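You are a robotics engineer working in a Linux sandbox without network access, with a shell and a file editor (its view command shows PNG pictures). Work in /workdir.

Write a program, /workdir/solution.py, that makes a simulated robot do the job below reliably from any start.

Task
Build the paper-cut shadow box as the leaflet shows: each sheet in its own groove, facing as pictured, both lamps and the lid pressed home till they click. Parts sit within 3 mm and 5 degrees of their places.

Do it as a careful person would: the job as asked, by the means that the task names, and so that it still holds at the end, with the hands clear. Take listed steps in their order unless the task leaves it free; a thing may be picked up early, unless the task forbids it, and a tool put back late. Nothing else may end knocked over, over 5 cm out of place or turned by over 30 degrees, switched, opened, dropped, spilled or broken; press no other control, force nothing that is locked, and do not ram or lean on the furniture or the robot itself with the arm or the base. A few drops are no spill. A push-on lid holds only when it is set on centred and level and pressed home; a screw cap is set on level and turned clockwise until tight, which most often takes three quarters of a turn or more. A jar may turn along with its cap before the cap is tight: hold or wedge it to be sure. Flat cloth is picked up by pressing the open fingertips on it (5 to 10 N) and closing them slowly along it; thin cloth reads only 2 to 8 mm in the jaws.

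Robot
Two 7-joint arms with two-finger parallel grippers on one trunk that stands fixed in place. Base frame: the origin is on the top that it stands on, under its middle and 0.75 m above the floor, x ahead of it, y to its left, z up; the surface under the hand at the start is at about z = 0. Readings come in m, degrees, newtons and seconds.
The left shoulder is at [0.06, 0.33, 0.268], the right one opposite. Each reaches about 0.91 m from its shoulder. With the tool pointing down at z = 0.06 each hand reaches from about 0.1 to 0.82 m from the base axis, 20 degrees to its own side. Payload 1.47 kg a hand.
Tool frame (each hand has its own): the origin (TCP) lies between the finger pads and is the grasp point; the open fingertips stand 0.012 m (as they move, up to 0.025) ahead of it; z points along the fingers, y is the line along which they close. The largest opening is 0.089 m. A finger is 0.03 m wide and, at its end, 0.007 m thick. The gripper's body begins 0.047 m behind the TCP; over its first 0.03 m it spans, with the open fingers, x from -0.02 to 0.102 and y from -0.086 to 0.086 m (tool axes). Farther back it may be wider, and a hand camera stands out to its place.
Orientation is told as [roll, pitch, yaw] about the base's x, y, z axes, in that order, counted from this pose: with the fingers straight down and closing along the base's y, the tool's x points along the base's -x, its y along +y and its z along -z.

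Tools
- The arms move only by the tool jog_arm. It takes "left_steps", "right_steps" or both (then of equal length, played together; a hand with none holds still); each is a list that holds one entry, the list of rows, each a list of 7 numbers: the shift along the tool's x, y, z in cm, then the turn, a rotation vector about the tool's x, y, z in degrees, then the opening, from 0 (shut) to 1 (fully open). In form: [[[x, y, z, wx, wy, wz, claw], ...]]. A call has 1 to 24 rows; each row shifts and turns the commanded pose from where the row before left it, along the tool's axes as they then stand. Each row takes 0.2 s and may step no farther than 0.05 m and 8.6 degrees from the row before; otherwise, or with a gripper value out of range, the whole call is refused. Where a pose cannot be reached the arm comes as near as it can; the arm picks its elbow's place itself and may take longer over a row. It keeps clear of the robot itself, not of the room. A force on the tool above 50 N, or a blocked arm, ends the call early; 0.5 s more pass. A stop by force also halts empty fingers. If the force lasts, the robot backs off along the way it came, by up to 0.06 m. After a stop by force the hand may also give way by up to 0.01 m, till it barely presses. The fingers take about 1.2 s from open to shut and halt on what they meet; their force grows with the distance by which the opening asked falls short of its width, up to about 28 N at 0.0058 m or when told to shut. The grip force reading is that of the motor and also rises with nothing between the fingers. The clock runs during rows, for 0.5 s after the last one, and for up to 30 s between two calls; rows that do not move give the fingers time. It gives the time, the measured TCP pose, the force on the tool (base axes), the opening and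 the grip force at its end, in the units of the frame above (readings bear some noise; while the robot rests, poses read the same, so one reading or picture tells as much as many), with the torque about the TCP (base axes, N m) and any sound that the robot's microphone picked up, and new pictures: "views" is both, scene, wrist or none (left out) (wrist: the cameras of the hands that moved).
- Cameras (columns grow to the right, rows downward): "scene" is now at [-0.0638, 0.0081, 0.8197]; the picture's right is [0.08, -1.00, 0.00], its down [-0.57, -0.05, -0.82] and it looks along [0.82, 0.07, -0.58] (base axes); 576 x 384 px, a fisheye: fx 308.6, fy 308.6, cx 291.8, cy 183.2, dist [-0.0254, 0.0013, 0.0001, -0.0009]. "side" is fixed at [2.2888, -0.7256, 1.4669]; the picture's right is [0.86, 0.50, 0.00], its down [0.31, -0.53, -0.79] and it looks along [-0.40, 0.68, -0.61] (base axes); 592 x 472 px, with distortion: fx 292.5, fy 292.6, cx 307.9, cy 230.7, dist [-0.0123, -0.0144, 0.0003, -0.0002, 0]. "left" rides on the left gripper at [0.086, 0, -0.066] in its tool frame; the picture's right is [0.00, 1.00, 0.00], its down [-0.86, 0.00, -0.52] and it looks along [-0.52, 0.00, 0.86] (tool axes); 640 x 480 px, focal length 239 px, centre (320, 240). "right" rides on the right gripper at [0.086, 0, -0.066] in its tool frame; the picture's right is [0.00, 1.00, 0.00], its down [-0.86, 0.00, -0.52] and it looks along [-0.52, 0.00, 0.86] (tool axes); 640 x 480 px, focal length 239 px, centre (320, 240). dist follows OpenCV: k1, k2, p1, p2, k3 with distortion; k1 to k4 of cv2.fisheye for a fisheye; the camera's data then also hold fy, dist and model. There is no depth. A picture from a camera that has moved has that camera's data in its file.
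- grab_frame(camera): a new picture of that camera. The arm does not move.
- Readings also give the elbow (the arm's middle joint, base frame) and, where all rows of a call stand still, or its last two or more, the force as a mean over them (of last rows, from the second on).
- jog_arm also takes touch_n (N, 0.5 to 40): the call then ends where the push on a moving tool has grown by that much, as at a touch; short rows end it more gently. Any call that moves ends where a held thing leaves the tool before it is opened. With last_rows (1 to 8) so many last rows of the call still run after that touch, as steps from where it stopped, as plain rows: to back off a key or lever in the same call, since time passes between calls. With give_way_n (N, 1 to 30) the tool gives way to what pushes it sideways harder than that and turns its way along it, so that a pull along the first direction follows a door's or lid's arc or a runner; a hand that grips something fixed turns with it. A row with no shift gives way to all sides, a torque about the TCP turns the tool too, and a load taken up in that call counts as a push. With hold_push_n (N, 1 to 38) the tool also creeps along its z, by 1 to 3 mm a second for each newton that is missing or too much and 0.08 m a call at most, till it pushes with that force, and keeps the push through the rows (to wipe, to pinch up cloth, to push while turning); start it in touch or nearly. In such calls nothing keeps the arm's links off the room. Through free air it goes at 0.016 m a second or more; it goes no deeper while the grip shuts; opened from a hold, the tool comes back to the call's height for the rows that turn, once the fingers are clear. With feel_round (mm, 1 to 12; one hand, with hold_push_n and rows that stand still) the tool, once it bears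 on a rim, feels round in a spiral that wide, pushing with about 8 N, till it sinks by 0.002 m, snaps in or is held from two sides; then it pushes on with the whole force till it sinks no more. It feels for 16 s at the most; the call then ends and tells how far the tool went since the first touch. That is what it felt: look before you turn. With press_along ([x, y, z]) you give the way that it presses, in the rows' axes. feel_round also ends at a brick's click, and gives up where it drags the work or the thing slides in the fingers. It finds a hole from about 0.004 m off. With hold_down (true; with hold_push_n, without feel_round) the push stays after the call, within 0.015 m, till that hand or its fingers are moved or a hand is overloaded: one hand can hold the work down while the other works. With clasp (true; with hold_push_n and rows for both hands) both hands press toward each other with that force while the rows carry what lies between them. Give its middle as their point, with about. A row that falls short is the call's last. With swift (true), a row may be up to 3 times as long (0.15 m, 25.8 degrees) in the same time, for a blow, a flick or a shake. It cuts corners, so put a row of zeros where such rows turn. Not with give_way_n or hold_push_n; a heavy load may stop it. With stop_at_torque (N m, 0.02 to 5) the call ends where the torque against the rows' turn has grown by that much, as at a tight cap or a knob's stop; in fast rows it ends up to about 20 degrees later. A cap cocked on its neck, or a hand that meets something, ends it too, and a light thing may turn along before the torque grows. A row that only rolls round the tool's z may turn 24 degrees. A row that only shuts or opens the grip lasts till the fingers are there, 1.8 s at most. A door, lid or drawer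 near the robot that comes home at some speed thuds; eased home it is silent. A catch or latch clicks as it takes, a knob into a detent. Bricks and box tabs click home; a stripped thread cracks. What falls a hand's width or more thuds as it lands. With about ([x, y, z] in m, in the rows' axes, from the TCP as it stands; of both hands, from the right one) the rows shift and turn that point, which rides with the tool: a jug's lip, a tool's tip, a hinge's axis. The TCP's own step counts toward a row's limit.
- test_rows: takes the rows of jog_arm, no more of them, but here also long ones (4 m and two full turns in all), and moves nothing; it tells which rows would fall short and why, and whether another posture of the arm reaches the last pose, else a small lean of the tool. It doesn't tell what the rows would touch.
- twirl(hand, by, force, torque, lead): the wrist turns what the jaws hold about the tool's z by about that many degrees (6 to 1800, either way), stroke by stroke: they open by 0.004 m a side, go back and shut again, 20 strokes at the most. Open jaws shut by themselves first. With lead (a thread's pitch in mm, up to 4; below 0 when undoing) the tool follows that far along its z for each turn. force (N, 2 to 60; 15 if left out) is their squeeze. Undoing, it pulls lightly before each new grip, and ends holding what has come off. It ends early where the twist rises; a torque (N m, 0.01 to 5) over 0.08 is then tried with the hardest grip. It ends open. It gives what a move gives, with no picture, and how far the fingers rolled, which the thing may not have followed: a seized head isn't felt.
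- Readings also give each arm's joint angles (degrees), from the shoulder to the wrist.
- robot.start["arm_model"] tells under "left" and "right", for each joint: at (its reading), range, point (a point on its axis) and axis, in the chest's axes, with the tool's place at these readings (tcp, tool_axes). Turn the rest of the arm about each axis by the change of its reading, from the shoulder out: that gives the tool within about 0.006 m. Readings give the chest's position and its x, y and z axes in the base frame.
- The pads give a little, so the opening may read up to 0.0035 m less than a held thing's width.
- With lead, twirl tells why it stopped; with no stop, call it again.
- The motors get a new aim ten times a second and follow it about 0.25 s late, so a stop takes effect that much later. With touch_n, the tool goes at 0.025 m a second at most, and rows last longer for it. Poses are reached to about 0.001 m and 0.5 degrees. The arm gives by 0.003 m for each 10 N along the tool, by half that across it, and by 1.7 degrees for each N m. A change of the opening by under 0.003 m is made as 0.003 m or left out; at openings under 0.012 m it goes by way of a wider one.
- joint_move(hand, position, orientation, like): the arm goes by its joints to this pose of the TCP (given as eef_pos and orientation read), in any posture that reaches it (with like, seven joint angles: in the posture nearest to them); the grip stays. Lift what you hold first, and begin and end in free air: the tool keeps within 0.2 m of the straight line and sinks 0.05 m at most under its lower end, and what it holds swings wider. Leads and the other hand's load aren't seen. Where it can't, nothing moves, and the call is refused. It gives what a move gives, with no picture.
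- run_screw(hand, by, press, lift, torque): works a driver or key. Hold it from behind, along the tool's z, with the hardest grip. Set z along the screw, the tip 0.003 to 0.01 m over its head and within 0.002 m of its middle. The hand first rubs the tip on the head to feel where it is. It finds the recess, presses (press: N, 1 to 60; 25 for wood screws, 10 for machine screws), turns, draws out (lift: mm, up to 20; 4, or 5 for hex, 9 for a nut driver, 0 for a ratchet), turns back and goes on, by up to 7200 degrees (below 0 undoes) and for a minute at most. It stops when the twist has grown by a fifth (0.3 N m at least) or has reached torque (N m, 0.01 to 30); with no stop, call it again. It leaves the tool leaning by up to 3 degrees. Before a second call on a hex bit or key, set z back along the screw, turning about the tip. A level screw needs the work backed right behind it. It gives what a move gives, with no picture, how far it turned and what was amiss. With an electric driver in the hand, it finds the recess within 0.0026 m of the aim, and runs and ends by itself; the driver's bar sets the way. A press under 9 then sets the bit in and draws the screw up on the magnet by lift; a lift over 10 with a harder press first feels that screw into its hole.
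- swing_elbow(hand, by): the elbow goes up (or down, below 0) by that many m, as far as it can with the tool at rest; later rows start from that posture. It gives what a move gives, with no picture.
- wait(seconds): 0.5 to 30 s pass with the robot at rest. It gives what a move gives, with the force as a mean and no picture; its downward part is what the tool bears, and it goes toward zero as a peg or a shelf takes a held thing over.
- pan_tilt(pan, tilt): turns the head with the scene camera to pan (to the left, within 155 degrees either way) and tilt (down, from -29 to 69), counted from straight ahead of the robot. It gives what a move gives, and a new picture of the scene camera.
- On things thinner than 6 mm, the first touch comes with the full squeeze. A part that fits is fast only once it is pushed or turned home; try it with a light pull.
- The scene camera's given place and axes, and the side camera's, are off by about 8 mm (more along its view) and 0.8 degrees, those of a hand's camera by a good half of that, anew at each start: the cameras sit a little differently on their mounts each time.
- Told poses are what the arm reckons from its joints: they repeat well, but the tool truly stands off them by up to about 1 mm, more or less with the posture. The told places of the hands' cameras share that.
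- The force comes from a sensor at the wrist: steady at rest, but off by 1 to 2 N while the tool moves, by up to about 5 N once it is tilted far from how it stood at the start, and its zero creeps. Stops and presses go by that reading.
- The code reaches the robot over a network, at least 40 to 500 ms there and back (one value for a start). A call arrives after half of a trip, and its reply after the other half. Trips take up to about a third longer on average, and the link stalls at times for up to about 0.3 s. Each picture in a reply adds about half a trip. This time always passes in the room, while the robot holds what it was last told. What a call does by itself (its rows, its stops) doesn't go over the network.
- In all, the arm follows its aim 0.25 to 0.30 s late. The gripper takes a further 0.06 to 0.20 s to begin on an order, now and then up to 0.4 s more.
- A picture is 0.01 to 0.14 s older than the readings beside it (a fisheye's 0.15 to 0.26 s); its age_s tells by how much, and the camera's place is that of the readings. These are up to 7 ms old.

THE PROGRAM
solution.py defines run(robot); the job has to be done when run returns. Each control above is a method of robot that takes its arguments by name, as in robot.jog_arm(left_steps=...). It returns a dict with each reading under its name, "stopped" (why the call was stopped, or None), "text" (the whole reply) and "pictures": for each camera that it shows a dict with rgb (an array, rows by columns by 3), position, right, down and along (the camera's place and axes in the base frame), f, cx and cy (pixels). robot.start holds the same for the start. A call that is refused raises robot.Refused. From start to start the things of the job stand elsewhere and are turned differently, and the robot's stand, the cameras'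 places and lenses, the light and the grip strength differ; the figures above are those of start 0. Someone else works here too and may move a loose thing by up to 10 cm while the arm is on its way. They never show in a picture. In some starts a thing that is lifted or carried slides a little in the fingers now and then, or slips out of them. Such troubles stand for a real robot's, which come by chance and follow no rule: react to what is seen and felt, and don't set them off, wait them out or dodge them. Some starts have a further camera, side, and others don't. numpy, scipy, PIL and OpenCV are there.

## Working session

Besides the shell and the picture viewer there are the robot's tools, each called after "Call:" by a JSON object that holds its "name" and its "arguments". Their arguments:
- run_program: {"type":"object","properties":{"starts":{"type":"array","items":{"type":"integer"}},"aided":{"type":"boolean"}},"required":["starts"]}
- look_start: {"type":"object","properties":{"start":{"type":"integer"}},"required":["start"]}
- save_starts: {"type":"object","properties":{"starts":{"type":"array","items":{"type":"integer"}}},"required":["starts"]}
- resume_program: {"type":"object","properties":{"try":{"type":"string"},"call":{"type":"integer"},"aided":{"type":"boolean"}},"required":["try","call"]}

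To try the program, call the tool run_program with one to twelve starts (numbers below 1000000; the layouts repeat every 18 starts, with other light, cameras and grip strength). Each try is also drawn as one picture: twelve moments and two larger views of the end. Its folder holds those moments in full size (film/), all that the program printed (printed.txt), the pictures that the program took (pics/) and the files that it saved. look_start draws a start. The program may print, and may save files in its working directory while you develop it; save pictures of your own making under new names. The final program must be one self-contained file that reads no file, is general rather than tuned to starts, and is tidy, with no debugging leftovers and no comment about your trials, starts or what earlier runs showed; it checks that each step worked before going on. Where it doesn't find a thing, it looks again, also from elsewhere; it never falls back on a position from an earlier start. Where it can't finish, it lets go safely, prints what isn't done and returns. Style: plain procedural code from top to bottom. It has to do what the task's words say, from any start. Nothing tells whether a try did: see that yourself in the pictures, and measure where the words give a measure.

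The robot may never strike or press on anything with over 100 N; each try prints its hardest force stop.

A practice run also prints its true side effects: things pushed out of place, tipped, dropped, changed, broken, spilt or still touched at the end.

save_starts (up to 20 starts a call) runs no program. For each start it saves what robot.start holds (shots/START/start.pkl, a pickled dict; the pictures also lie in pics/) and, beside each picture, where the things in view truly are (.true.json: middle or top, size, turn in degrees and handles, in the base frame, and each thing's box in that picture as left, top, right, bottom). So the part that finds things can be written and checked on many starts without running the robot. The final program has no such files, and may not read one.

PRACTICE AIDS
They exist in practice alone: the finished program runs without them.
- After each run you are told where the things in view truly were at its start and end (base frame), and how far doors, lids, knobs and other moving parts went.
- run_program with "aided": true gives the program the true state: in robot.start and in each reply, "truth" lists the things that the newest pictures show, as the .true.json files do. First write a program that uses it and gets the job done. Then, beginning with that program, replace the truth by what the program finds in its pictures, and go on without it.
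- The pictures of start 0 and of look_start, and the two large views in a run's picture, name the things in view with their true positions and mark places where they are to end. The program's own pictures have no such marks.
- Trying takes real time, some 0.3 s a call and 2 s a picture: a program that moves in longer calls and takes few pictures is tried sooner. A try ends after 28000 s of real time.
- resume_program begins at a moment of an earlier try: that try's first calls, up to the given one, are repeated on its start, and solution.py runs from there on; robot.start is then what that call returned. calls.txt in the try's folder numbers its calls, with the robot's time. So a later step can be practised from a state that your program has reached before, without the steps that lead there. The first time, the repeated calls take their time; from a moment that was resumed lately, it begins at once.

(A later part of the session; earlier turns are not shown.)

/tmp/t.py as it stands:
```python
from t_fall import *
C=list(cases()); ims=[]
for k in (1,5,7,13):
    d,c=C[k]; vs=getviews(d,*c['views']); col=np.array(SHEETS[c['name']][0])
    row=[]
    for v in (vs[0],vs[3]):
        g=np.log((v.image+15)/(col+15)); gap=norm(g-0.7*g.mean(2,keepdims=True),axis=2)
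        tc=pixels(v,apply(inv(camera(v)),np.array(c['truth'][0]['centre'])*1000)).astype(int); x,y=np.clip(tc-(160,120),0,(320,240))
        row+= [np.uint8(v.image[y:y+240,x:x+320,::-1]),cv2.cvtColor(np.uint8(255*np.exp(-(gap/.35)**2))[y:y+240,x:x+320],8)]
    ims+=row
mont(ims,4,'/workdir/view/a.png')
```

```bash
cd /workdir; cat src/d_vision.py
```

```text
# ---------------------------------------------------------------- seeing

# How far a fit may shift and turn a thing, along and about its own axes (if held, the tool's).
STANDING = (20, 20, 2, 0.3, 0.3, 10)
LYING = (20, 20, 10, 5, 5, 10)
SLOTTED = (1.5, 6, 0.5, 0.3, 1.5, 1.5)
LOOSE = (10, 10, 10, 8, 8, 8)
IN_GROOVE = (0.3, 0.5, 1, 0.5, 0.1, 0.1)
IN_HAND = (8, 0.5, 8, 0.15, 8, 0.3)
FAIR, SURE = 0.6, 0.8  # the share of a thing's edges that a fit finds
DIRECTIONS = 12
TINT = 60


def look(*hands):
    """A view from each hand's camera. The first hand's readings are the ones that count."""
    jog({hand: [np.zeros(6)] for hand in hands}, views="wrist")
    return [make_view(hand, S.reading["pictures"][hand], hand != hands[0]) for hand in hands]


def make_view(hand, picture, other=False):
    view = SimpleNamespace(
        hand=hand, tcp=tcp(hand), nudge=np.zeros(6),
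        f=picture["f"], centre=np.array([picture["cx"], picture["cy"]]) - 0.5,
        give=np.repeat((1.5, 0.3) if other else (0.2, 0.05), 3),
        hands=[(tcp(h), hand_boxes(opening(h))[int(h == hand):]) for h in HANDS])
    return showing(view, picture["rgb"])


def showing(view, image):
    image = cv2.GaussianBlur(np.float32(image), (0, 0), 0.5)
    dx, dy = (np.atleast_3d(cv2.Sobel(image, -1, *order, scale=1 / 8)) for order in ((1, 0), (0, 1)))
    return SimpleNamespace(**{**vars(view), "image": image, "dx": dx, "dy": dy, "maps": None})


def colour_gap(a, b):
    gap = np.log(np.add(a, 15) / np.add(b, 15))
    return norm(gap - 0.7 * gap.mean(-1, keepdims=True), axis=-1)


def tinted(view, known):
    """The view with a picture that is bright only where it shows that colour."""
    return showing(view, TINT * np.exp(-(colour_gap(view.image, known) / 0.35) ** 2))


def camera(view):
    return view.tcp @ S.mount[view.hand] @ twist(view.nudge)


def pixels(view, seen):
    return view.f * seen[..., :2] / np.maximum(seen[..., 2:], 1) + view.centre


def sample(image, spots):
    spots = spots.astype(np.float32)
    return np.atleast_3d(cv2.remap(image, spots[..., 0], spots[..., 1], cv2.INTER_CUBIC,
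                                   borderMode=cv2.BORDER_REPLICATE))


def in_sight(view, points, things):
    eye = camera(view)
    seen = apply(inv(eye), points)
    shown = (seen[:, 2] > 20) & (abs(pixels(view, seen) - view.centre) < view.centre - 4).all(1)
    shown[shown] = ~hidden(eye[:3, 3], points[shown], view.hands + bodies_of(things))
    return shown


def seen_at(view, points, things):
    """What the picture shows at those of the points that are in sight."""
    if not len(points):
        return points
    shown = sample(view.image, pixels(view, apply(inv(camera(view)), points))[None])[0]
    return shown[in_sight(view, points, things)]


def visible_edges(view, name, things):
    edges = outline(name, (inv(things[name]) @ camera(view))[:3, 3])
    others = {thing: pose for thing, pose in things.items() if thing != name or name not in SHEETS}
    return edges[in_sight(view, apply(things[name], edges[:, :3]), others)]


def nearest_edges(view, spots, normals, width):
    """Along each normal, the distance to the likeliest picture edge, and its strength."""
    steps = np.arange(-width - 0.5, width + 0.75, 0.5)
    probes = spots[:, None] + steps[:, None] * normals[:, None]
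    dx, dy = sample(view.dx, probes), sample(view.dy, probes)
    nx, ny = normals.T[:, :, None, None]
    across, along = norm(dx * nx + dy * ny, axis=2), norm(dx * ny - dy * nx, axis=2)
    before, middle, after = across[:, :-2], across[:, 1:-1], across[:, 2:]
    peak = (middle >= before) & (middle > after) & (middle > 3) & (middle > 2 * along[:, 1:-1])
    merit = peak * np.sqrt(middle) * np.exp(-(steps[1:-1] / width) ** 2)
    best = np.arange(len(spots)), merit.argmax(1)
    bend = np.minimum(before[best] - 2 * middle[best] + after[best], -1e-6)
    distance = steps[1:-1][best[1]] + np.clip((before[best] - after[best]) / bend, -1, 1) / 4
    return distance, middle[best] * peak[best]


def edge_errors(view, pose, pivot, edges, width):
    """The edges' errors in pixels, their weights, and how the errors change with a twist of the
    thing (about the pivot) and of the camera."""
    relative = inv(camera(view)) @ pose
    seen = apply(relative, edges[:, :3])
    spots = pixels(view, seen)
    tangents = pixels(view, apply(relative, edges[:, :3] + 0.1 * edges[:, 3:6])) - spots
    normals = tangents[:, ::-1] * (-1, 1) / (norm(tangents, axis=1, keepdims=True) + 1e-9)
    distance, strength = nearest_edges(view, spots, normals, width)
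    slope = np.c_[normals, -(normals * seen[:, :2]).sum(1) / seen[:, 2]] * view.f / seen[:, 2:]
    own, lever = slope @ (relative @ pivot)[:3, :3], apply(inv(pivot), edges[:, :3])
    return (-distance, np.minimum(strength / 10, 1), np.c_[own, np.radians(np.cross(lever, own))],
            -np.c_[slope, np.radians(np.cross(seen, slope))])


def fit(views, guesses, widths=(5, 3, 2, 1.5), calibrate=False):
    """Fits things, given as {name: (pose, give)}, to the views' edges. Returns their poses and
    the share of each one's edges that was found in each view. With calibrate, the camera's mount
    is fitted too."""
    names = list(guesses)
    things = {**S.things, **{name: pose for name, (pose, _) in guesses.items()}}
    give = np.concatenate([g for _, g in guesses.values()] + [view.give for view in views]
                          + [np.repeat((8, 1.0), 3)])
    moved = np.concatenate([np.zeros(6 * len(names))] + [view.nudge for view in views] + [np.zeros(6)])
    shares = {name: np.zeros(len(views)) for name in names}
    pivots = {name: np.eye(4) for name in names}
    pivots.update({name: inv(grip) for name, grip, _ in S.held.values()})
    for width in widths:
        blocks, weights, errors = [np.zeros((0, len(give)))], [[]], [[]]
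        for v, view in enumerate(views):
            for n, name in enumerate(names):
                edges = visible_edges(view, name, things)
                edges = edges[edges[:, 6] == 0] if width > 2 else edges
                shares[name][v] = np.nan
                if len(edges) < 12:
                    continue
                error, weight, by_thing, by_camera = edge_errors(
                    view, things[name], pivots[name], edges, width)
                shares[name][v] = np.mean(((weight > 0) & (abs(error) < 1))[edges[:, 6] == 0])
                block = np.zeros((len(edges), len(give) // 6, 6))
                block[:, n], block[:, len(names) + v], block[:, -1] = by_thing, by_camera, by_camera * calibrate
                blocks.append(block.reshape(len(edges), -1))
                weights.append(weight)
                errors.append(error)
        slopes, weight, error = np.vstack(blocks), np.concatenate(weights), np.concatenate(errors)
        step = np.zeros(len(give))
        for softness in (width, width / 2, width / 3, width / 4, width / 4):
            trust = weight / (1 + ((error + slopes @ step) / max(softness, 0.5)) ** 2)
            step = -np.linalg.solve(slopes.T @ (slopes * trust[:, None]) + np.diag(give ** -2.0),
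                                    slopes.T @ (trust * error) + moved / give ** 2)
        moved += step
        steps = step.reshape(-1, 6)
        for name, change in zip(names, steps):
            things[name] = things[name] @ pivots[name] @ twist(change) @ inv(pivots[name])
        for view, change in zip(views, steps[len(names):]):
            view.nudge = view.nudge + change
        if calibrate:
            S.mount[views[0].hand] = S.mount[views[0].hand] @ twist(steps[-1])
    return {name: things[name] for name in names}, shares


def fit_one(views, name, pose, give, widths=(5, 3, 2, 1.5)):
    """Fits one thing and leaves the views as they were. Returns its pose and the share found."""
    copies = [SimpleNamespace(**vars(view)) for view in views]
    poses, shares = fit(copies, {name: (pose, give)}, widths)
    found = shares[name][np.isfinite(shares[name])]
    return poses[name], found.mean() if len(found) else 0


def edge_maps(view):
    """For each direction, how near each pixel is to an edge that runs that way, less the mean
    over all directions, so that clutter earns nothing."""
    if view.maps is None:
        strongest = (view.dx ** 2 + view.dy ** 2).argmax(2)[..., None]
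        dx, dy = (np.take_along_axis(d, strongest, 2)[..., 0] for d in (view.dx, view.dy))
        edges = cv2.Canny(np.int16(8 * dx), np.int16(8 * dy), 24, 48, L2gradient=True) > 0
        direction = np.degrees(np.arctan2(dy, dx)) + 90
        maps = []
        for angle in np.arange(DIRECTIONS) * 180 / DIRECTIONS:
            runs = edges & (abs(wrap(direction - angle, 180)) < 14)
            maps.append(np.exp(-(cv2.distanceTransform(np.uint8(~runs), cv2.DIST_L2, 3) / 4) ** 2))
        view.maps = np.pad(np.int8(127 * (maps - np.mean(maps, 0))), ((0, 0), (1, 1), (1, 1)))
    return view.maps


def rate(view, edges, poses):
    """For each of many poses, how well the edges lie on the picture's edges."""
    relative = np.float32(inv(camera(view)) @ poses)
    axes = relative[:, :3, :3]
    x, y, z = np.moveaxis(axes @ np.float32(edges[:, :3].T) + relative[:, :3, 3:], 1, 0)
    tx, ty, tz = np.moveaxis(axes @ np.float32(edges[:, 3:6].T), 1, 0)
    z = np.maximum(z, 1)
    maps = edge_maps(view)
    direction = np.rint(np.arctan2(ty * z - y * tz, tx * z - x * tz) * (DIRECTIONS / np.pi))
    column = np.clip(view.f * x / z + np.float32(view.centre[0] + 1.5), 0, maps.shape[2] - 1)
    row = np.clip(view.f * y / z + np.float32(view.centre[1] + 1.5), 0, maps.shape[1] - 1)
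    return maps[direction.astype(int) % DIRECTIONS, row.astype(int), column.astype(int)].mean(1)


def spread(about, reach, spin, pitch=6):
    """Batches of level poses within reach (mm) and spin (degrees) of a pose."""
    across = np.arange(-(min(reach, 50) // pitch), min(reach, 50) // pitch + 1) * pitch
    offsets = np.array([shift(x, y, 0) for x in across for y in across])
    centres = np.arange(-np.ceil(reach / 100 - 0.5), np.ceil(reach / 100 - 0.5) + 1) * 100
    return (offsets @ shift(x, y, 0) @ level(about) @ turn(0, 0, yaw) for x in centres
            for y in centres for yaw in np.arange(-(spin // 6), spin // 6 + 1) * 6)


def slides(hand):
    """Batches of the poses to which the held thing may have slid between the fingers."""
    offsets = np.array([shift(x, 0, z) for x in range(-18, 19, 3) for z in range(-18, 19, 3)])
    return [tcp(hand) @ offsets @ turn(0, angle, 0) @ S.held[hand][1] for angle in range(-24, 25, 3)]


def search(views, name, batches, give, keep=6):
    """Fits that start from the likeliest of many poses, the best fit first. The poses of a batch
    lie so close together that they show the same edges."""
    poses, scores = [], []
    for batch in batches:
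        rating = np.zeros(len(batch))
        for view in views:
            edges = visible_edges(view, name, {name: batch[len(batch) // 2]})
            edges = edges[edges[:, 6] == 0]
            if len(edges) >= 20:
                rating += rate(view, edges[::len(edges) // 70 + 1], batch) * len(edges) ** 0.25
        best = np.argsort(-rating)[:3]
        poses += list(batch[best])
        scores += list(rating[best])
    picks = []
    for i in np.argsort(scores)[::-1]:
        gaps = [untwist(inv(pose) @ poses[i]) for pose in picks]
        if all(norm(gap[:3]) > 8 or norm(gap[3:]) > 8 for gap in gaps):
            picks.append(poses[i])
        if len(picks) == keep:
            break
    fits = [fit_one(views, name, pose, give, (7, 5, 3, 2, 1.5)) for pose in picks]
    return sorted(fits, key=lambda found: -found[1])


def segments(view):
    """The picture's longer straight edges, each as its two ends."""
    found = cv2.createLineSegmentDetector().detect(np.uint8(2 * view.image))[0]
    return [] if found is None else [ends for ends in found.reshape(-1, 2, 2) if norm(ends[0] - ends[1]) > 20]


def loose_lines(views, region):
    """Lines in space near a place that all views show and that belong to no known thing."""
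    unit, heights = line((0, 0, 0), (0, 1, 0), step=0.1), np.arange(0, 265, 4.0)
    lines, scores = [], []
    for view in views:
        eye = camera(view)
        for ends in segments(view):
            rays = np.c_[(ends - view.centre) / view.f, (1, 1)] @ eye[:3, :3].T
            a, b = (eye[:3, 3] + np.outer((heights - eye[2, 3]) / min(ray[2], -1e-3), ray) for ray in rays)
            a, b = np.repeat(a, len(heights), 0), np.tile(b, (len(heights), 1))
            length = norm(b - a, axis=1)
            near = (length > 30) & (length < 190) & (depth_in((a + b) / 2, [region]) > 0)
            if near.any():
                spans = np.tile(np.eye(4), (near.sum(), 1, 1))
                spans[:, :3, 1], spans[:, :3, 3] = (b - a)[near], a[near]
                rating = sum(rate(other, unit, spans) for other in views if other is not view)
                lines.append((a[near][rating.argmax()], b[near][rating.argmax()]))
                scores.append(rating.max() * length[near][rating.argmax()] ** 0.3)
    lines = np.reshape(lines, (-1, 2, 3))[np.argsort(scores)[::-1]]
    return lines[depth_in(lines.mean(1), bodies_of(S.things)) < -3][:120]


def rectangles(views, lines, width, height):
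    """The likeliest rectangles with a side on one of the lines; each lies across its x axis."""
    corners = np.array([(0, -1, -1), (0, 1, -1), (0, 1, 1), (0, -1, 1)]) * (0, width / 2, height / 2)
    rim = np.vstack([line(corners[i - 1], corners[i], step=12) for i in range(4)])
    swings = np.array([turn(0, angle, 0) for angle in range(0, 360, 4)])
    found = []
    for a, b in lines:
        along, length = (b - a) / norm(b - a), norm(b - a)
        start = shift(a) @ turn(Rotation.align_vectors(along, (0, 1, 0))[0].as_rotvec(degrees=True))
        poses = np.vstack([start @ swings @ shift(0, y, other / 2) @ turn(quarter, 0, 0)
                           for side, other, quarter in ((width, height, 0), (height, width, 90))
                           for y in (side / 2, length / 2, length - side / 2)])
        rating = sum(rate(view, rim, poses) for view in views)
        found += [(rating[i], poses[i]) for i in np.argsort(-rating)[:3]]
    picks = []
    for _, pose in sorted(found, key=lambda entry: -entry[0]):
        if all(norm((pose - pick)[:3, 3]) > 5 or abs(pose[:3, 0] @ pick[:3, 0]) < 0.995 for pick in picks):
            picks.append(pose)
    return picks[:14]
```

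```bash
cd /workdir; cat src/e_find.py src/f0_plan.py
```

```text
# ---------------------------------------------------------------- finding the things

MIDDLE = (570, 0, 70)  # of the table's part in front of the robot


def vantage(hand, target, yaw, lean, distance):
    """A pose from which the hand's camera has the target in plain view."""
    pose = (shift(target) @ tool(yaw, lean) @ turn(0, -15, 0) @ shift(0, 0, -distance)
            @ turn(0, 15, 0) @ inv(shift(CAMERA)))
    return within_reach(hand, pose, np.array(target))


def place(name, pose):
    """Notes where a thing is; the parts in the frame go with it."""
    S.things[name] = pose
    if name == "frame":
        S.things.update({part: pose @ HOMES[part] for part in S.done})
    for hand, (held, _, width) in S.held.items():
        if held == name:
            S.held[hand] = name, inv(tcp(hand)) @ pose, width


def spot(views, name, give, batches=None):
    """Finds a thing where it was or, if it was moved, nearby."""
    pose, share = fit_one(views, name, S.things[name], give)
    if share < SURE:
        for near, better in search(views, name, batches or spread(S.things[name], 130, 24), give):
            if better > share + 0.07:
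                pose, share = near, better
    if share < FAIR:
        raise Lost(name)
    place(name, pose)


def seek(hand, name, about, reach, spin, give):
    """Searches widely for a thing, from one place after another, and confirms it from a second."""
    target = (*about[:2, 3], 70)
    yaws = (0, 90, 180) if hand == "left" else (-90, -180, 0)
    candidate = None
    for distance, yaw in [(distance, yaw) for distance in (440, 360) for yaw in yaws]:
        go_over(hand, vantage(hand, target, yaw, 0, distance))
        views = look(hand)
        pose, share = search(views, name, spread(about, reach, spin), give, 10)[0]
        if share > SURE or share > FAIR and candidate is not None and norm(
                (pose - candidate)[:3, 3]) < 15:
            return place(name, pose)
        candidate = pose if share > FAIR else candidate
    raise Trouble(f"the {name} is nowhere to be seen")


def calibrate(hand, attitudes):
    """Looks at the frame from several sides to find how the camera sits on the hand."""
    for _ in range(3):
        views = []
        for yaw, lean in attitudes:
            go_over(hand, vantage(hand, apply(S.things["frame"], (0, 0, 70)), yaw, lean, 340))
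            view, = look(hand)
            before = S.things["frame"]
            pose, share = search([view], "frame", spread(before, 130, 24), LYING)[0]
            if share < FAIR:
                continue
            if norm((pose - before)[:3, 3]) > 20:
                place("frame", level(pose))
                views = []
            view.nudge = untwist(inv(camera(view)) @ S.things["frame"] @ inv(pose) @ camera(view))
            views.append(view)
        mount = S.mount[hand]
        poses, shares = fit(views, {"frame": (S.things["frame"], LYING)}, (3, 3, 3, 2, 2, 1.5, 1.5), True)
        if len(views) >= 4 and min(shares["frame"]) > FAIR and max(
                norm(view.nudge[:3]) for view in views) < 1.5:
            place("frame", poses["frame"])
            return views
        S.mount[hand] = mount
    raise Trouble("the pictures of the frame do not agree")


def rack_slots():
    return [S.things["rack"] @ shift(x, 0, 0) for x in SLOTS]


def find_sheets(views):
    """Finds the rack and tells its sheets apart by their colours."""
    frame = S.things["frame"]
    rack, share = search(views[:2], "filled rack", spread(frame @ shift(0, -250, 0), 130, 24), STANDING)[0]
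    if share < FAIR:
        seek("right", "filled rack", frame, 350, 90, STANDING)
        rack, views = S.things.pop("filled rack"), look("right")
    rack, _ = fit_one(views, "filled rack", rack, STANDING)
    place("rack", rack)
    slots = rack_slots()
    border = [(0, y, SHEET_HEIGHT - 5) for y in range(-60, 61, 5)]
    colours = [np.median(np.vstack([seen_at(view, apply(slot, border), {"frame": frame})
                                    for view in views]), 0) for slot in slots]
    gaps = [[colour_gap(seen, known) for seen in colours] for known, _ in SHEETS.values()]
    for name, slot in zip(SHEETS, linear_sum_assignment(gaps)[1]):
        place(name, slots[slot])


def find_lamps(views):
    frame = S.things["frame"]
    found = search(views, LAMPS[0], spread(frame @ shift(-100, 200, 0), 150, 0, 4), STANDING, 12)
    lamps = []
    for pose, share in found:
        if share > FAIR and all(norm((pose - lamp)[:3, 3]) > 20 for lamp in lamps):
            lamps.append(pose)
    if len(lamps) < 2:
        raise Trouble("the two lamps are nowhere to be seen")
    for name, pose in zip(LAMPS, sorted(lamps[:2], key=lambda lamp: lamp[1, 3])):
        place(name, pose)


def survey():
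    for hand in HANDS:
        set_fingers(hand, FULL_OPENING)
    park("right")
    seek("left", "frame", shift(*MIDDLE[:2], 12), 250, 180, LYING)
    left = calibrate("left", ((0, -20), (45, 15), (120, 0), (180, 20), (270, 10)))
    go_over("left", vantage("left", apply(S.things["frame"], (-100, 200, 50)), 150, 10, 340))
    find_lamps(left[-2:] + look("left"))
    park("left")
    right = calibrate("right", ((-10, -10), (-60, 35), (-120, 0), (-180, 15), (-90, 10)))
    go_over("right", vantage("right", apply(S.things["frame"], (0, -250, 50)), -90, 10, 340))
    find_sheets(look("right") + right[::-1])
    seek("left", "lid", S.things["frame"] @ shift(0, 250, 0), 250, 90, LYING)
    S.stores = dict(S.things)


def look_round(hand, about):
    """Views of a place from four sides, with the other hand out of the way."""
    park(OTHER[hand])
    set_fingers(hand, FULL_OPENING)
    views = []
    for yaw in (0, 90, 180, 270):
        pose = shift(*about[:2], 300) @ tool(yaw if hand == "left" else -yaw) @ shift(80, 0, 0)
        go_over(hand, within_reach(hand, pose, np.array([*about[:2], 150])))
        views += look(hand)
    return views


def evidence(views, tints, name, pose):
    """How much the pictures speak for a sheet at that pose: by its edges, and by its colour."""
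    card, window = (apply(pose, points) for points in sheet_points(name))
    by_edges = by_colour = 0
    if np.sum(depth_in(card, bodies_of(S.things)) > 2) > 2:
        return -np.inf, -np.inf
    for view, tint in zip(views, tints):
        edges = visible_edges(view, name, {**S.things, name: pose})
        if len(edges):
            error, weight, _, _ = edge_errors(view, pose, np.eye(4), edges, 1.5)
            by_edges += np.sum(((weight > 0) & (abs(error) < 1)) - 0.5)
        eye = (inv(pose) @ camera(view))[:3, 3]
        on_card, in_window = (seen_at(tint, points, S.things) / TINT for points in (card, window))
        by_colour += abs(eye[0]) / norm(eye) * (np.sum(on_card - 0.25) - np.sum(in_window) / 2)
    return by_edges, by_colour


def fallen_sheet(views, name, last):
    """Finds a sheet in any pose. Of ways round that look alike, it takes the nearest to the last."""
    tints = [tinted(view, SHEETS[name][0]) for view in views]
    region = S.things["frame"], [box((-220, 260), (-560, 300), (-15, 260))]
    ways = [turn(0, 0, a) @ turn(b, 0, 0) @ shift(0, 0, -SHEET_HEIGHT / 2) for a in (0, 180) for b in (0, 180)]
    poses = [middle @ way for middle in rectangles(tints, loose_lines(tints, region), 144, SHEET_HEIGHT)
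             for way in ways]
    poses += rack_slots() + [S.things["frame"] @ HOMES[sheet] for sheet in SHEETS]
    poses.sort(key=lambda pose: -evidence(views, tints, name, pose)[1])
    poses = [fit_one(views, name, pose, LOOSE)[0] for pose in poses[:14]]
    middle = max(poses, key=lambda pose: sum(evidence(views, tints, name, pose))) @ inv(ways[0])
    pose = max((middle @ way for way in ways), key=lambda pose: sum(evidence(views, tints, name, pose))
               + 3 * np.sum((pose * last)[:3, :3]))
    by_edges, by_colour = evidence(views, tints, name, pose)
    return pose if by_edges > 20 and by_colour > 1 else None


def vacant(name, pose):
    """Whether a part would be clear of the other parts there."""
    others = {other: at for other, at in S.things.items() if other in HOMES and other != name}
    return depth_in(apply(pose, MODELS[name].boxes.mean(1)), bodies_of(others)).max() < -5


def find_again(hand, name):
    """Looks for a thing that has slipped out of the fingers or was moved."""
    last = S.things[name]
    if name == "frame":
        park(hand)
        return seek(OTHER[hand], name, last, 200, 45, STANDING)
    about = (last + S.stores[name])[:3, 3] / 2
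    for target in (about, last[:3, 3], about - (0, 150, 0) if name in SHEETS else about + (0, 150, 0)):
        views = look_round(hand, target)
        del S.things[name]
        if name in SHEETS:
            pose = fallen_sheet(views, name, last)
        else:
            floor = S.things["frame"][2, 3]
            heights = (0, FRAME_FLOOR) if name in LAMPS else (0, FRAME_TOP - LID_SKIRT, FRAME_TOP)
            found = [fitted for z in heights for fitted in search(
                views, name, spread(shift(*target[:2], floor + z), 150, 90 * (name == "lid")), LYING)]
            pose, share = max([fitted for fitted in found if vacant(name, fitted[0])],
                              key=lambda fitted: fitted[1], default=(None, 0))
            pose = pose if share > FAIR else None
        S.things[name] = last if pose is None else pose
        if pose is not None:
            return
    raise Lost(name)


# ---------------------------------------------------------------- grasping what lies askew

def hand_points(width):
    """Points on the gripper's surface, close together on the fingers, and on the wrist."""
    points = []
    for low, high in [*hand_boxes(width), box((-60, 60), (-60, 60), (-330, -200))]:
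        counts = np.int_((high - low) / (5 if high[2] > -20 else 12)) + 2
        grid = np.stack(np.meshgrid(*map(np.linspace, low, high, counts)), -1).reshape(-1, 3)
        points.append(grid[((grid == low) | (grid == high)).sum(1) > 1])
    return np.vstack(points)


def obstacles():
    """All known things, the board, and the room that the leaflet behind the frame takes."""
    room = [box((-900, 900), (-900, 900), (-200, 0)), box((-900, -215), (-400, 400), (0, 270))]
    return bodies_of(S.things) + [(level(S.things["frame"]), room)]


def free(hand, pose, points, bodies):
    """Whether the hand can come down and straight on to that pose without touching anything."""
    back = pose @ shift(0, 0, -35)
    if pose[2, 2] > -0.2 or min(spare_reach(hand, pose), spare_reach(hand, raised(back, 30))) < 8:
        return False
    return all(depth_in(apply(at, points), bodies).max() < -2
               for at in (pose, pose @ shift(0, 0, -15), back, raised(back, 40)))


def edge_grasp(quarter, along, lean):
    """The TCP in a sheet's axes with the fingers over one of its edges; 0 is the top edge."""
    depth = 20 - 15 * abs(np.sin(np.radians(lean)))
    half = 72 if quarter % 180 else SHEET_HEIGHT / 2
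    return (shift(0, 0, SHEET_HEIGHT / 2) @ turn(quarter, 0, 0) @ shift(0, along, half - depth)
            @ tool(-90, lean) @ shift(0, 0, -FINGERTIP))


def plan(hand, name, grasps, goals, width):
    """The most upright free grasp that serves for the first goal that can be served at all."""
    source, points, bodies = S.things[name], hand_points(width), obstacles()
    grasps = [grasp for grasp in grasps if free(hand, source @ grasp, points, bodies)]
    del bodies[list(S.things).index(name)]
    for goal in goals:
        for grasp in sorted(grasps, key=lambda grasp: -min(slant(source @ grasp), slant(goal @ grasp)) // 10):
            if slant(goal @ grasp) > 115 and free(hand, goal @ grasp, points, bodies):
                return grasp, goal
    raise Trouble("the fingers cannot get at it where it lies")
```

```bash
cd /workdir; cat src/f_job.py
```

```text
# ---------------------------------------------------------------- handling the parts

def centred(name, grip):
    """The jaws put the part's axis, or a sheet's whole plane, midway between them."""
    grip = grip.copy()
    if name in SHEETS:
        normal = grip[:3, 0]
        grip[:3, :3] = (turn(np.degrees(np.cross(normal, (0, np.sign(normal[1]), 0)))) @ grip)[:3, :3]
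    else:
        axis = grip[:3, 2]
        grip[:3, :3] = (turn(np.degrees(np.cross(axis, axis * (1, 0, 1)))) @ grip)[:3, :3]
    grip[1, 3] = 0
    return grip


def take(hand, name, pose, thickness):
    """Goes straight on to the pose and grips."""
    back, width = S.aim[hand], opening(hand)
    if not move(hand, pose, step=5, touch=5):
        move(hand, back)
        raise Trouble("the fingers met something on the way to it")
    set_fingers(hand, 0)
    jog({hand: [np.zeros(6)] * 2})
    if not 0.6 * thickness < opening(hand) < thickness + 2:
        set_fingers(hand, width)
        move(hand, back)
        raise Trouble("the fingers did not get it")
    S.held[hand] = name, centred(name, inv(tcp(hand)) @ S.things[name]), opening(hand)


def holding(hand, pose):
    """The pose of the TCP that puts the held thing at that pose of the frame's axes."""
    pose = S.things["frame"] @ pose
    return within_reach(hand, pose @ inv(S.held[hand][1]), pose[:3, 3], 3)


def release(hand, width):
    del S.held[hand]
    set_fingers(hand, width)
    jog({hand: [np.zeros(6)] * 2})


def inspect(hand, watched):
    """Finds the frame anew and, with the other hand's camera to help, the held part."""
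    name, grip, _ = S.held[hand]
    views = look(hand, OTHER[hand]) if watched else look(hand)
    spot(views, "frame", STANDING)
    if not watched:
        return
    place(name, tcp(hand) @ centred(name, grip))
    fit(views, {"frame": (S.things["frame"], STANDING)}, (2, 1.5))
    spot(views, name, IN_HAND, slides(hand))
    poses, _ = fit(views, {"frame": (S.things["frame"], STANDING), name: (S.things[name], IN_HAND)},
                   (3, 2, 1.5, 1.5))
    for thing, pose in poses.items():
        place(thing, pose)


def line_up(hand, goal, tolerance, watched=True):
    """Brings the held part to a goal in the frame's axes, by sight."""
    for _ in range(4):
        travel(hand, holding(hand, goal))
        inspect(hand, watched)
        name, grip, _ = S.held[hand]
        miss = untwist(inv(holding(hand, goal) @ grip) @ S.things[name])
        if norm(miss[:2]) < tolerance and abs(miss[2]) < 3 and norm(miss[3:]) < 1.5:
            return


def at_home(name):
    miss = inv(S.things["frame"] @ HOMES[name]) @ S.things[name]
    askew = slant(miss) if name in LAMPS else norm(wrap(untwist(miss)[3:], 180 if name == "lid" else 360))
    return norm(miss[:2, 3]) < 3 and miss[2, 3] < 4.5 and askew < 4


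def set_down(hand, name, width):
    """Lowers a lamp or the lid onto its catch and lets go."""
    move(hand, holding(hand, raised(HOMES[name], -2)), step=2, touch=4)
    if not at_home(name):
        raise Trouble("it stands on a rim")
    release(hand, width)
    travel(hand, raised(tcp(hand), 10))


def press_home(hand, name, snaps):
    """Presses on the part's top with the shut fingertips till one more click has been heard."""
    height = LAMP_HEIGHT if name in LAMPS else LID_HEIGHT
    top = apply(S.things["frame"] @ HOMES[name], (0, 0, height + FINGERTIP + 1))
    pose = shift(top) @ tool(heading(tcp(hand)) + 180)
    travel(hand, raised(pose, 8))
    for _ in range(2):
        if S.snaps > snaps:
            return
        set_fingers(hand, 0)
        move(hand, raised(pose, -4), step=2, touch=3)
        for force in (12, 18, 24, 31, 38):
            if S.snaps == snaps:
                jog({hand: [np.zeros(6)] * 8}, hold_push_n=force, give_way_n=2)
        jog({hand: [(0, 0, -1, 0, 0, 0)] * 4 + [np.zeros(6)]})
        S.aim[hand] = tcp(hand)
        travel(hand, raised(pose, 15))
    if S.snaps == snaps:
        raise Trouble("it did not click")


def watch_from(hand):
    """The right hand watches the frame from its side, the left hand from behind it."""
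    pose = S.things["frame"] @ (shift(-20, -250, 200) @ tool(-90, 65) if hand == "right" else
                                shift(-240, 0, 320) @ tool(0, -30) @ inv(shift(CAMERA)))
    pose = within_reach(hand, pose)
    if norm((S.aim[hand] - pose)[:3, 3]) > 20:
        go_over(hand, pose)
    set_fingers(hand, FULL_OPENING)


def fetch_lamp(name):
    hand, grasp = "left", shift(0, 0, LAMP_HEIGHT - 4) @ tool(180)
    watch_from("right")
    set_fingers(hand, 45)
    go_over(hand, raised(S.things[name] @ grasp, 50), 240)
    spot(look(hand), name, STANDING, spread(S.things[name], 16, 0, 4))
    travel(hand, raised(S.things[name] @ grasp, 35))
    take(hand, name, S.things[name] @ grasp, 21)


def insert_lamp(name):
    hand, home, snaps = "left", HOMES[name], S.snaps
    over = raised(home, FRAME_TOP)
    watch_from("right")
    go_over(hand, holding(hand, over), 245)
    line_up(hand, over, 3)
    if not move(hand, holding(hand, raised(home, 30)), step=5, touch=4):
        raise Trouble("it met something in the frame")
    line_up(hand, raised(home, 20), 0.8, False)
    set_down(hand, name, 27)
    press_home(hand, name, snaps)


def set_aside(hand, goal):
    """Stands the held part at a pose in the rack or on the board, and lets go."""
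    pose = goal @ inv(S.held[hand][1])
    go_over(hand, within_reach(hand, raised(pose, 45), spare=3), HIGH + 20)
    for beside in (0, 2.5, -2.5):
        pose = within_reach(hand, goal @ shift(beside, 0, 0) @ inv(S.held[hand][1]), spare=3)
        travel(hand, within_reach(hand, raised(pose, 45), spare=3))
        move(hand, raised(pose, -3), step=4, touch=3)
        if (tcp(hand) - pose)[2, 3] < 15:
            break
    release(hand, opening(hand) + 16)
    travel(hand, tcp(hand) @ shift(0, 0, -35))


def stand_up(name):
    """Takes a fallen sheet by any free edge and stands it in the rack, as nearly right as can be."""
    hand, source = "right", S.things[name]
    grasps = [edge_grasp(quarter, along, lean) @ turn(0, 0, roll) for along in (0, 18, -18, 36, -36)
              for quarter in (0, 90, 180, 270) for lean in range(-60, 61, 15) for roll in (0, 180)]
    slots = sorted((slot for slot in rack_slots() if vacant(name, slot)),
                   key=lambda slot: abs(slot[0, 3] - 520))
    on_side = [shift(0, -66, 72) @ turn(0, 0, yaw) @ turn(quarter, 0, 0) @ shift(0, 0, -SHEET_HEIGHT / 2)
               for yaw in (0, 180) for quarter in (90, 270)]
    goals = [slot @ way for way in (np.eye(4), turn(0, 0, 180), *on_side) for slot in slots]
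    grasp, goal = plan(hand, name, grasps, goals, 18)
    set_fingers(hand, 18)
    go_over(hand, source @ grasp @ shift(0, 0, -35))
    take(hand, name, source @ grasp, 2.6)
    upward = (0, 0, 1) - source[2, 0] * source[:3, 0]
    if not move(hand, within_reach(hand, shift(60 * upward) @ source @ grasp, spare=3), step=5, touch=6):
        release(hand, 18)
        raise Trouble("it is caught where it lies")
    set_aside(hand, goal)


def in_rack(name):
    misses = [untwist(inv(slot) @ S.things[name]) for slot in rack_slots()]
    return any((abs(miss) < (8, 45, 8, 5, 6, 8)).all() for miss in misses)


def sheet_grasp(name):
    """The TCP in a sheet's axes, leaning no more than the arm needs to reach the groove."""
    for lean in (25, 30, 35, 40, 45):
        grasp = edge_grasp(0, 0, lean)
        if spare_reach("right", S.things["frame"] @ raised(HOMES[name], FRAME_TOP) @ grasp) > 12:
            break
    return grasp


def fetch_sheet(name):
    hand, grasp = "right", sheet_grasp(name)
    for _ in range(4):
        if not in_rack(name):
            stand_up(name)
            find_again(hand, name)
    if not in_rack(name):
        raise Trouble("it does not stay upright in the rack")
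    set_fingers(hand, 20)
    go_over(hand, within_reach(hand, raised(S.things[name] @ shift(-35, 0, 0) @ grasp, 55)), 220)
    watch_from("left")
    spot(look(hand), name, SLOTTED, spread(S.things[name], 20, 0, 3))
    tip = apply(S.things[name] @ grasp, (0, 0, FINGERTIP))
    pose = within_reach(hand, S.things[name] @ grasp, tip, 6, S.things[name][:3, 1])
    travel(hand, within_reach(hand, raised(pose, 30), spare=3))
    take(hand, name, pose, 2.6)
    beside = holding(hand, shift(0, -220, FRAME_TOP) @ HOMES[name])
    travel(hand, within_reach(hand, raised(pose, 35), spare=3),
           within_reach(hand, raised(pose, FRAME_TOP + 12)), beside)


def insert_sheet(name):
    hand, home = "right", HOMES[name]
    over = raised(home, FRAME_TOP - FRAME_FLOOR + 8)
    watch_from("left")
    line_up(hand, over, 0.8)
    if not move(hand, holding(hand, raised(over, -22)), step=2, touch=2.5):
        raise Trouble("it did not enter its groove")
    # The opening fingers would push the sheet behind, so they let go just above its top edge.
    tips = apply(inv(S.held[hand][1]), [(x, 0, FINGERTIP) for x in (-15, 15)])
    last = holding(hand, raised(home, max(2, SHEET_HEIGHT - tips[:, 2].min())))
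    if not move(hand, last, step=5, touch=4):
        raise Trouble("it stuck in its groove")
    release(hand, 12)
    travel(hand, raised(last, 10), within_reach(hand, raised(last, 70)))
    views = look(hand, "left")
    spot(views, "frame", STANDING)
    fit(views, {"frame": (S.things["frame"], STANDING)}, (2, 1.5))
    place(name, S.things["frame"] @ home)
    spot(views, name, IN_GROOVE, [S.things[name][None]])
    if not at_home(name):
        raise Trouble("it is not down in its groove")


def fetch_lid(name):
    hand = "left"
    watch_from("right")
    set_fingers(hand, 55)
    away = (S.things[name] - S.things["frame"])[:2, 3]
    yaw = np.degrees(np.arctan2(away[1], away[0])) + 180
    go_over(hand, vantage(hand, apply(S.things[name], (0, 0, 14)), yaw, 0, 270), 260)
    views = look(hand)
    spot(views, name, LYING, spread(S.things[name], 130, 90))
    grasp = shift(0, 0, LID_HEIGHT + 1) @ tool(yaw - heading(S.things[name]))
    go_over(hand, within_reach(hand, raised(S.things[name] @ grasp, 60)), 200)
    before = S.things[name]
    spot(look(hand) + views, name, LYING)
    if norm((S.things[name] - before)[:3, 3]) > 15:
        raise Trouble("it was moved")
    travel(hand, raised(S.things[name] @ grasp, 35))
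    take(hand, name, S.things[name] @ grasp, 26)


def insert_lid(name):
    hand, snaps = "left", S.snaps
    over = raised(HOMES[name], LID_SKIRT + 12)
    end = S.things["frame"] @ over @ inv(S.held[hand][1])
    if abs(wrap(heading(end) - bearing(hand, end) - 45)) > 90:
        place(name, S.things[name] @ turn(0, 0, 180))
    watch_from("right")
    go_over(hand, holding(hand, over), 205)
    line_up(hand, over, 1.2)
    set_down(hand, name, 45)
    press_home(hand, name, snaps)


def install(name):
    hand, fetch, insert = (("right", fetch_sheet, insert_sheet) if name in SHEETS else
                           ("left", fetch_lamp, insert_lamp) if name in LAMPS else
                           ("left", fetch_lid, insert_lid))
    missing = None
    for _ in range(6):
        try:
            if missing:
                find_again(hand, missing)
            if hand not in S.held and not (name in SHEETS and at_home(name)):
                fetch(name)
            if hand in S.held:
                insert(name)
            S.done.append(name)
            return place("frame", S.things["frame"])
        except (Trouble, S.robot.Refused) as trouble:
            print(f"The {name}: {trouble}.")
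            missing = trouble.name if isinstance(trouble, Lost) else name
            if hand in S.held:
                missing = None if missing == name else missing
                move(hand, above(hand, tcp(hand), 245 if name != "lid" else 205), step=20)
    raise Trouble(f"the {name} would not go in")


def withdraw(hand):
    """Puts back what the hand still holds, and takes the hand clear."""
    try:
        if hand in S.held:
            name = S.held[hand][0]
            set_aside(hand, S.stores[name] @ shift(0, -45 * (name in LAMPS), 0))
        park(hand)
    except (Trouble, Blocked, S.robot.Refused) as trouble:
        print(f"The {hand} hand stays where it is: {trouble}.")


def run(robot):
    begin(robot)
    try:
        survey()
        for name in HOMES:
            install(name)
    except (Trouble, Blocked, robot.Refused) as trouble:
        print(f"Stopped: {trouble}.")
    for hand in sorted(HANDS, key=lambda hand: hand in S.held):
        withdraw(hand)
    missing = [name for name in HOMES if name not in S.done]
    print("Not done: " + ", ".join(missing) if missing else "The shadow box is built.")
```

```bash
cd /workdir; cat dev/hooks.py dev/x_drop.py dev/lib.py dev/show.py dev/resume.py dev/sum.py dev/t_fall.py dev/t.py
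```

```text
# ======== development hooks
import pickle as _pk, time as _tm, traceback as _tb
np.set_printoptions(precision=1,suppress=True,linewidth=220)
_D=SimpleNamespace(n=0,truth={},calls=0)
def _short(n): return n.split()[0]
def _log(*a): print(f"[{S.reading['clock']:.0f}]",*a)
def _state():
    return {k:v for k,v in vars(S).items() if k not in('robot','reading')}
_look=look
def look(*hands):
    v=_look(*hands); _D.n+=1
    for h in hands: cv2.imwrite(f'v{_D.n:03d}{h[0]}.png',S.reading['pictures'][h]['rgb'][:,:,::-1])
    _pk.dump({'hands':hands,'r':{k:x for k,x in S.reading.items() if k!='pictures'},'pics':{h:{k:x for k,x in S.reading['pictures'][h].items() if k!='rgb'} for h in hands},'S':_state()},open(f'v{_D.n:03d}.pkl','wb'))
    return v
_spot=spot
def spot(views,name,*a,**k):
    b=S.things[name]; t=_tm.process_time(); ok=False
    try: _spot(views,name,*a,**k); ok=True
    except Lost: pass
    _,sh=fit([SimpleNamespace(**vars(v)) for v in views],{name:(S.things[name],(.01,)*6)},(1.5,1.5))
    _log(f'  v{_D.n} spot',_short(name),ok,(100*sh[name]).round(),'moved',untwist(inv(b)@S.things[name]),f'{_tm.process_time()-t:.1f}s')
    if not ok: raise Lost(name)
_inspect=inspect
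def inspect(hand,*w):
    _inspect(hand,*w); n=S.held[hand][0]
    _log('  rel home',untwist(inv(S.things['frame']@HOMES[n])@S.things[n]),'frame',untwist(S.things['frame']))
_jog=jog
def jog(rows,**o):
    r=_jog(rows,**o); h=list(rows)[0]; _D.calls+=1
    ex=[l[:16] if 'as much as was asked' in l else l[:150] for l in S.reading['text'].split('\n') if not l.startswith(('left_','right_','clock','chest','head','left joints','right joints')) and 'picture' not in l and l.strip()]
    if r or ex or 'hold_push_n' in o: _log('  jog',h[0],o,tcp(h)[:3,3],'F',S.reading[h+'_ft_force'],'T',S.reading[h+'_wrist_torque'],'op',round(opening(h),1),ex)
    return r
def _wrap(fn):
    f=globals()[fn]
    def g(*a,**k):
        _log(fn,*[x for x in a if isinstance(x,str)])
        try: return f(*a,**k)
        except Trouble as e: _log('  TROUBLE in',fn,':',e); raise
    globals()[fn]=g
for _f in ('fetch_lamp','fetch_sheet','fetch_lid','insert_lamp','insert_sheet','insert_lid','seek','find_again','stand_up','set_aside'): _wrap(_f)
_cal=calibrate
def calibrate(hand,*a):
    m=S.mount[hand]; v=_cal(hand,*a); _log('calibrated',hand,untwist(inv(m)@S.mount[hand]),'nudges',np.array([norm(x.nudge[:3]) for x in v]),'frame',untwist(S.things['frame'])); return v
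_survey=survey
def survey():
    _survey()
    for n,p in S.things.items(): _log('  ',n,untwist(p))
def _truth(tag=''):
    for t in S.reading.get('truth') or []: _D.truth[t['name']+(str(round(t['centre'][1],2)) if 'lamp' in t['name'] else '')]=t
def _postmortem():
    try:
        _log('post: tcp',*[tcp(h)[:3,3] for h in HANDS],{h:v[0] for h,v in S.held.items()})
        S.robot.wait(seconds=1); look('right','left')
        if S.held: return
        F=S.things['frame']
        for h in HANDS: set_fingers(h,FULL_OPENING); park(h)
        for h,y,yaw,lean in (('right',-130,-90,5),('right',-130,-20,20),('left',130,90,5),('left',130,180,20)):
            go_over(h,vantage(h,apply(F,(0,y,50)),yaw,lean,340)); look(h); _truth()
            if lean==20: park(h)
        for t in _D.truth.values():
            if t['tilt']>1: _log('  TILTED',t['name'],t['centre'],t['yaw'],t['tilt'],t['foot_top_z'])
    except Exception: _tb.print_exc()
_run=run
def run(robot):
    import builtins,io,sys
    keep=io.StringIO(); old=sys.stdout; sys.stdout=keep
    try: _run(robot)
    except BaseException: _tb.print_exc(file=keep)
    finally: sys.stdout=old
    open('log.txt','w').write(keep.getvalue()); print(keep.getvalue().strip().split('\n')[-1][:150])
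_unt=untangle
def untangle(hand):
    a=np.round(S.reading[hand+'_joint angles']); p=tcp(hand); _unt(hand); b=np.round(S.reading[hand+'_joint angles'])
    if abs(a[2])>=50: _log('  untangle',hand,a,'->',b,(tcp(hand)-p)[:3,3])

_fa=find_again
def find_again(hand,name):
    _D.lost=getattr(_D,'lost',0)+1
    try: _fa(hand,name); _log('  NOTE found',name,'in frame axes',untwist(inv(S.things['frame'])@S.things[name]),f'v{_D.n}',_terr(name))
    except Lost: _log('  NOTE not found',_terr(name)); raise
def _terr(name):
    t=_D.last.get(name.split()[0].replace('gold','gold-edged'))
    return t and (t['centre'],t['tilt'],'err',(apply(S.things[name],(0,0,55))-1000*np.array(t['centre'])).round())
_D.last={}
_note=note
def note(r):
    for t in r.get('truth') or []: _D.last[t['name'].split()[0]]=t
    return _note(r)
_plan=plan
def plan(hand,name,*a):
    g,goal=_plan(hand,name,*a); _log('  NOTE plan slants',round(180-slant(S.things[name]@g)),round(180-slant(goal@g)),'goal',untwist(inv(S.things['rack'])@goal).round()); return g,goal
import resource as _rs
_run2=run
def run(robot):
    _run2(robot); open('log.txt','a').write(f'rss {_rs.getrusage(0).ru_maxrss//1024} cpu {_tm.process_time():.0f}\n')

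_D.rng=None; _D.dropped=[]
_travel=travel
def travel(hand,*goals,**k):
    """dev: lets some sheets go on their way to the groove"""
    if _D.rng is None: _D.rng=np.random.default_rng(int(S.robot.start['pictures']['left']['rgb'].sum())+_SEED)
    name=S.held.get(hand,[None])[0]
    if name in SHEETS and len(goals)==3 and name not in _D.dropped and _D.rng.random()<_P:
        _D.dropped.append(name); _travel(hand,*goals[:2])
        rows=rows_through(hand,[goals[2],holding(hand,raised(HOMES[name],FRAME_TOP-FRAME_FLOOR+8))],40)
        n=int(_D.rng.integers(1,len(rows)+1)); jog({hand:rows[:n]}); S.aim[hand]=tcp(hand); S.things[name]=tcp(hand)@S.held[hand][1]
        _log('NOTE dropped',name,untwist(inv(S.things['frame'])@S.things[name])[:3].round())
        S.claw[hand]=.14; jog({hand:[np.zeros(6)]*3}); del S.held[hand]; raise Lost(name)
    return _travel(hand,*goals,**k)
_SEED=0; _P=.5
import sys,json,pickle,glob,time,os,cv2,numpy as np
np.set_printoptions(precision=2,suppress=True,linewidth=200)
src=''.join(open(f).read() for f in sorted(glob.glob('/workdir/src/*.py')))
exec(compile(src,'main','exec'),globals())
def fake(s):
    st=pickle.load(open(f'/workdir/shots/{s}/start.pkl','rb')); begin(SimpleNamespace(start=st)); return st
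def xview(f,hand,other=False):
    d=pickle.load(open(f,'rb')); S.reading=d['r']; return make_view(hand,d['pic'],other)
def truth(s):
    T={}
    for f in glob.glob(f'/workdir/shots/{s}/pics/000_*.true.json'):
        for t in json.load(open(f))['things']: T.setdefault(t['name']+('' if 'lamp' not in t['name'] else str(round(t['centre'][1],1))),t)
    return T
def draw(view,things,out=None,sc=2,hands=False,all_things=None):
    im=cv2.resize(np.clip(view.image,0,255).astype('u1')[:,:,::-1],None,fx=sc,fy=sc,interpolation=cv2.INTER_CUBIC).copy()
    T={**S.things,**things}
    for name in things:
        e=visible_edges(view,name,T)
        if not len(e): continue
        err,w,_,_=edge_errors(view,T[name],np.eye(4),e,1.5); uv=pixels(view,apply(inv(camera(view))@T[name],e[:,:3]))
        for a,b,c in zip(uv,err,w): cv2.circle(im,tuple(int(u) for u in (a+.5)*sc),1,(0,255,0) if abs(b)<1 and c>0 else (0,0,255),-1)
    if hands:
        g=np.stack(np.meshgrid(np.arange(0,640,4),np.arange(0,480,4)),-1).reshape(-1,2); P=apply(camera(view),np.c_[(g-view.centre)/view.f,np.ones(len(g))]*600)
        for a in g[hidden(camera(view)[:3,3],P,view.hands)]: cv2.circle(im,tuple(int(u) for u in (a+.5)*sc),1,(255,200,0),-1)
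    if out: cv2.imwrite(out,im)
    return im
def mont(ims,cols,out):
    while len(ims)%cols: ims.append(np.zeros_like(ims[0]))
    cv2.imwrite(out,np.vstack([np.hstack(ims[i:i+cols]) for i in range(0,len(ims),cols)]))

def load(run,n):
    """Restores the state at look n of a run; returns its views."""
    run=run if '/' in run else glob.glob(f'/workdir/runs/{run}*')[0]
    d=pickle.load(open(f'{run}/v{n:03d}.pkl','rb')); vars(S).update(d['S']); S.reading=d['r']
    return [make_view(h,{**d['pics'][h],'rgb':cv2.imread(f'{run}/v{n:03d}{h[0]}.png')[:,:,::-1]},h!=d['hands'][0]) for h in d['hands']]
from lib import *
# usage: show.py run scale cols n1 n2 ...
run=sys.argv[1]; sc=float(sys.argv[2]); ims=[]
for n in sys.argv[4:]:
    for v in load(run,int(n)):
        im=draw(v,dict(S.things),sc=sc); cv2.putText(im,f'{n}{v.hand[0]}',(5,25),0,.8,(0,0,255),2); ims.append(im)
mont(ims,int(sys.argv[3]),'/workdir/view/a.png')
import sys,pickle,base64,glob,os,zlib
# usage: resume.py rundir look_number snippet_file  -> builds solution.py, prints the call to resume at
run,n,snip=sys.argv[1],int(sys.argv[2]),open(sys.argv[3]).read()
d=pickle.load(open(f'/workdir/runs/{run}/v{n:03d}.pkl','rb'))
calls=[l.split() for l in open(f'/workdir/runs/{run}/calls.txt') if l.split() and l.split()[0].isdigit()]
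c=min(calls,key=lambda c:abs(float(c[1])-d['r']['clock']))
body=''.join('    '+l+'\n' for l in snip.split('\n'))
open('/tmp/res.py','w').write(f'''
import base64 as _b64
def _run(robot):
    vars(S).update(_pk.loads(_b64.b64decode({base64.b64encode(pickle.dumps(d['S']))!r}))); S.robot=robot; S.reading=robot.start; _D.n={n}
{body}''')
os.system('/workdir/dev/build.sh /tmp/res.py'); print('call',c[0],c[1],d['r']['clock'])
import sys,glob,re
# usage: sum.py run  -> the notable lines of each start's log
for d in sorted(glob.glob(f'/workdir/runs/{sys.argv[1]}_*'),key=lambda d:int(d.split('start')[-1])):
    if not glob.glob(d+'/log.txt'): print('== no log',d); continue
    L=open(d+'/log.txt').read().split('\n'); s=int(d.split('start')[-1]); print('==',s,'layout',s%18,' | '.join(x[:60] for x in L[-3:-1]))
    step=''
    for l in L:
        if re.match(r'\[\d+\] (fetch|insert)_',l): step=l.split()[2]
        m=re.search(r'spot (\w+) (\w+) \[(.*?)\] moved \[(.*?)\]',l); show=False
        if m:
            sh=[float(x) for x in m[3].split()]; mv=[float(x) for x in m[4].split()]
            show=m[2]=='False' or (max(abs(x) for x in mv[:3])>4 or max(abs(x) for x in mv[3:])>2.5) and not (m[1]=='lid' and max(abs(x) for x in mv)<9)
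        else: show=any(w in l for w in ('TROUBLE','TILTED','Traceback','Error','post:','Stopped','NOTE')) or ('jog' in l and ('thud' in l or 'left the' in l or ("'touch_n': 2.5" in l) or ('stopped' in l and 'touch_n' not in l) or 'short' in l))
        if show: print('  ',step,l[:int(sys.argv[2]) if len(sys.argv)>2 else 170])
from lib import *
def cases():
    for d in sorted(glob.glob('/workdir/runs/020_*')):
        if os.path.exists(d+'/drops.json'):
            for c in json.load(open(d+'/drops.json')): yield d,c
def getviews(d,a,b):
    vs=[]
    for n in range(a,b+1): vs+=load(d,n)
    return vs
if __name__=='__main__':
  for k,(d,c) in enumerate(cases()):
    vs=getviews(d,*c['views']); name=c['name']; last=S.things.pop(name); t=time.process_time()
    L=loose_lines(vs,last,S.things); t1=time.process_time(); R=rectangles(vs,L,144,110); t2=time.process_time()
    tc=np.array(c['truth'][0]['centre'])*1000
    dist=[round(norm(r[:3,3]-tc)) for r in R]
    print(k,d[-8:],name.split()[0],c['truth'][0]['tilt'],len(L),f'{t1-t:.1f} {t2-t1:.1f}',dist)
from t_fall import *
out=[]
for k,(d,c) in enumerate(cases()):
    vs=getviews(d,*c['views']); name=c['name']; last=S.things.pop(name); t=time.process_time()
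    p=fallen_sheet(vs,name,last); tc=np.array(c['truth'][0]['centre'])*1000
    print(k,name.split()[0],c['truth'][0]['tilt'],f'{time.process_time()-t:.1f}',None if p is None else (round(norm(apply(p,(0,0,55))-tc)),round(slant(p)),round(heading(p))))
    if p is not None: out.append((k,name,{**S.things,name:p},S.arm))
pickle.dump(out,open('/tmp/fallen.pkl','wb'))
```

```bash
cd /workdir; ls runs/022_start4 | head -80; cat runs/022_start4/printed.txt | cut -c1-220 | head -90
```

```text
calls.txt
film
film.png
log.txt
pics
printed.txt
solution.py
v001.pkl
v001l.png
v002.pkl
v002l.png
v003.pkl
v003l.png
v004.pkl
v004l.png
v005.pkl
v005l.png
v006.pkl
v006l.png
v007.pkl
v007l.png
v008.pkl
v008r.png
v009.pkl
v009r.png
v010.pkl
v010r.png
v011.pkl
v011r.png
v012.pkl
v012r.png
v013.pkl
v013r.png
v014.pkl
v014l.png
v015.pkl
v015l.png
v016.pkl
v016l.png
v016r.png
v017.pkl
v017r.png
v018.pkl
v018r.png
v019.pkl
v019r.png
v020.pkl
v020r.png
v021.pkl
v021r.png
v022.pkl
v022r.png
v023.pkl
v023l.png
v023r.png
v024.pkl
v024r.png
v025.pkl
v025r.png
v026.pkl
v026r.png
v027.pkl
v027r.png
v028.pkl
v028r.png
v029.pkl
v029r.png
v030.pkl
v030l.png
v030r.png
v031.pkl
v031r.png
v032.pkl
v032r.png
v033.pkl
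v033r.png
v034.pkl
v034r.png
v035.pkl
v035r.png
Not done: first lamp, second lamp, white diffuser, orange sunset, purple mountain, green hill, blue boat, black fir, gold pane, lid
```

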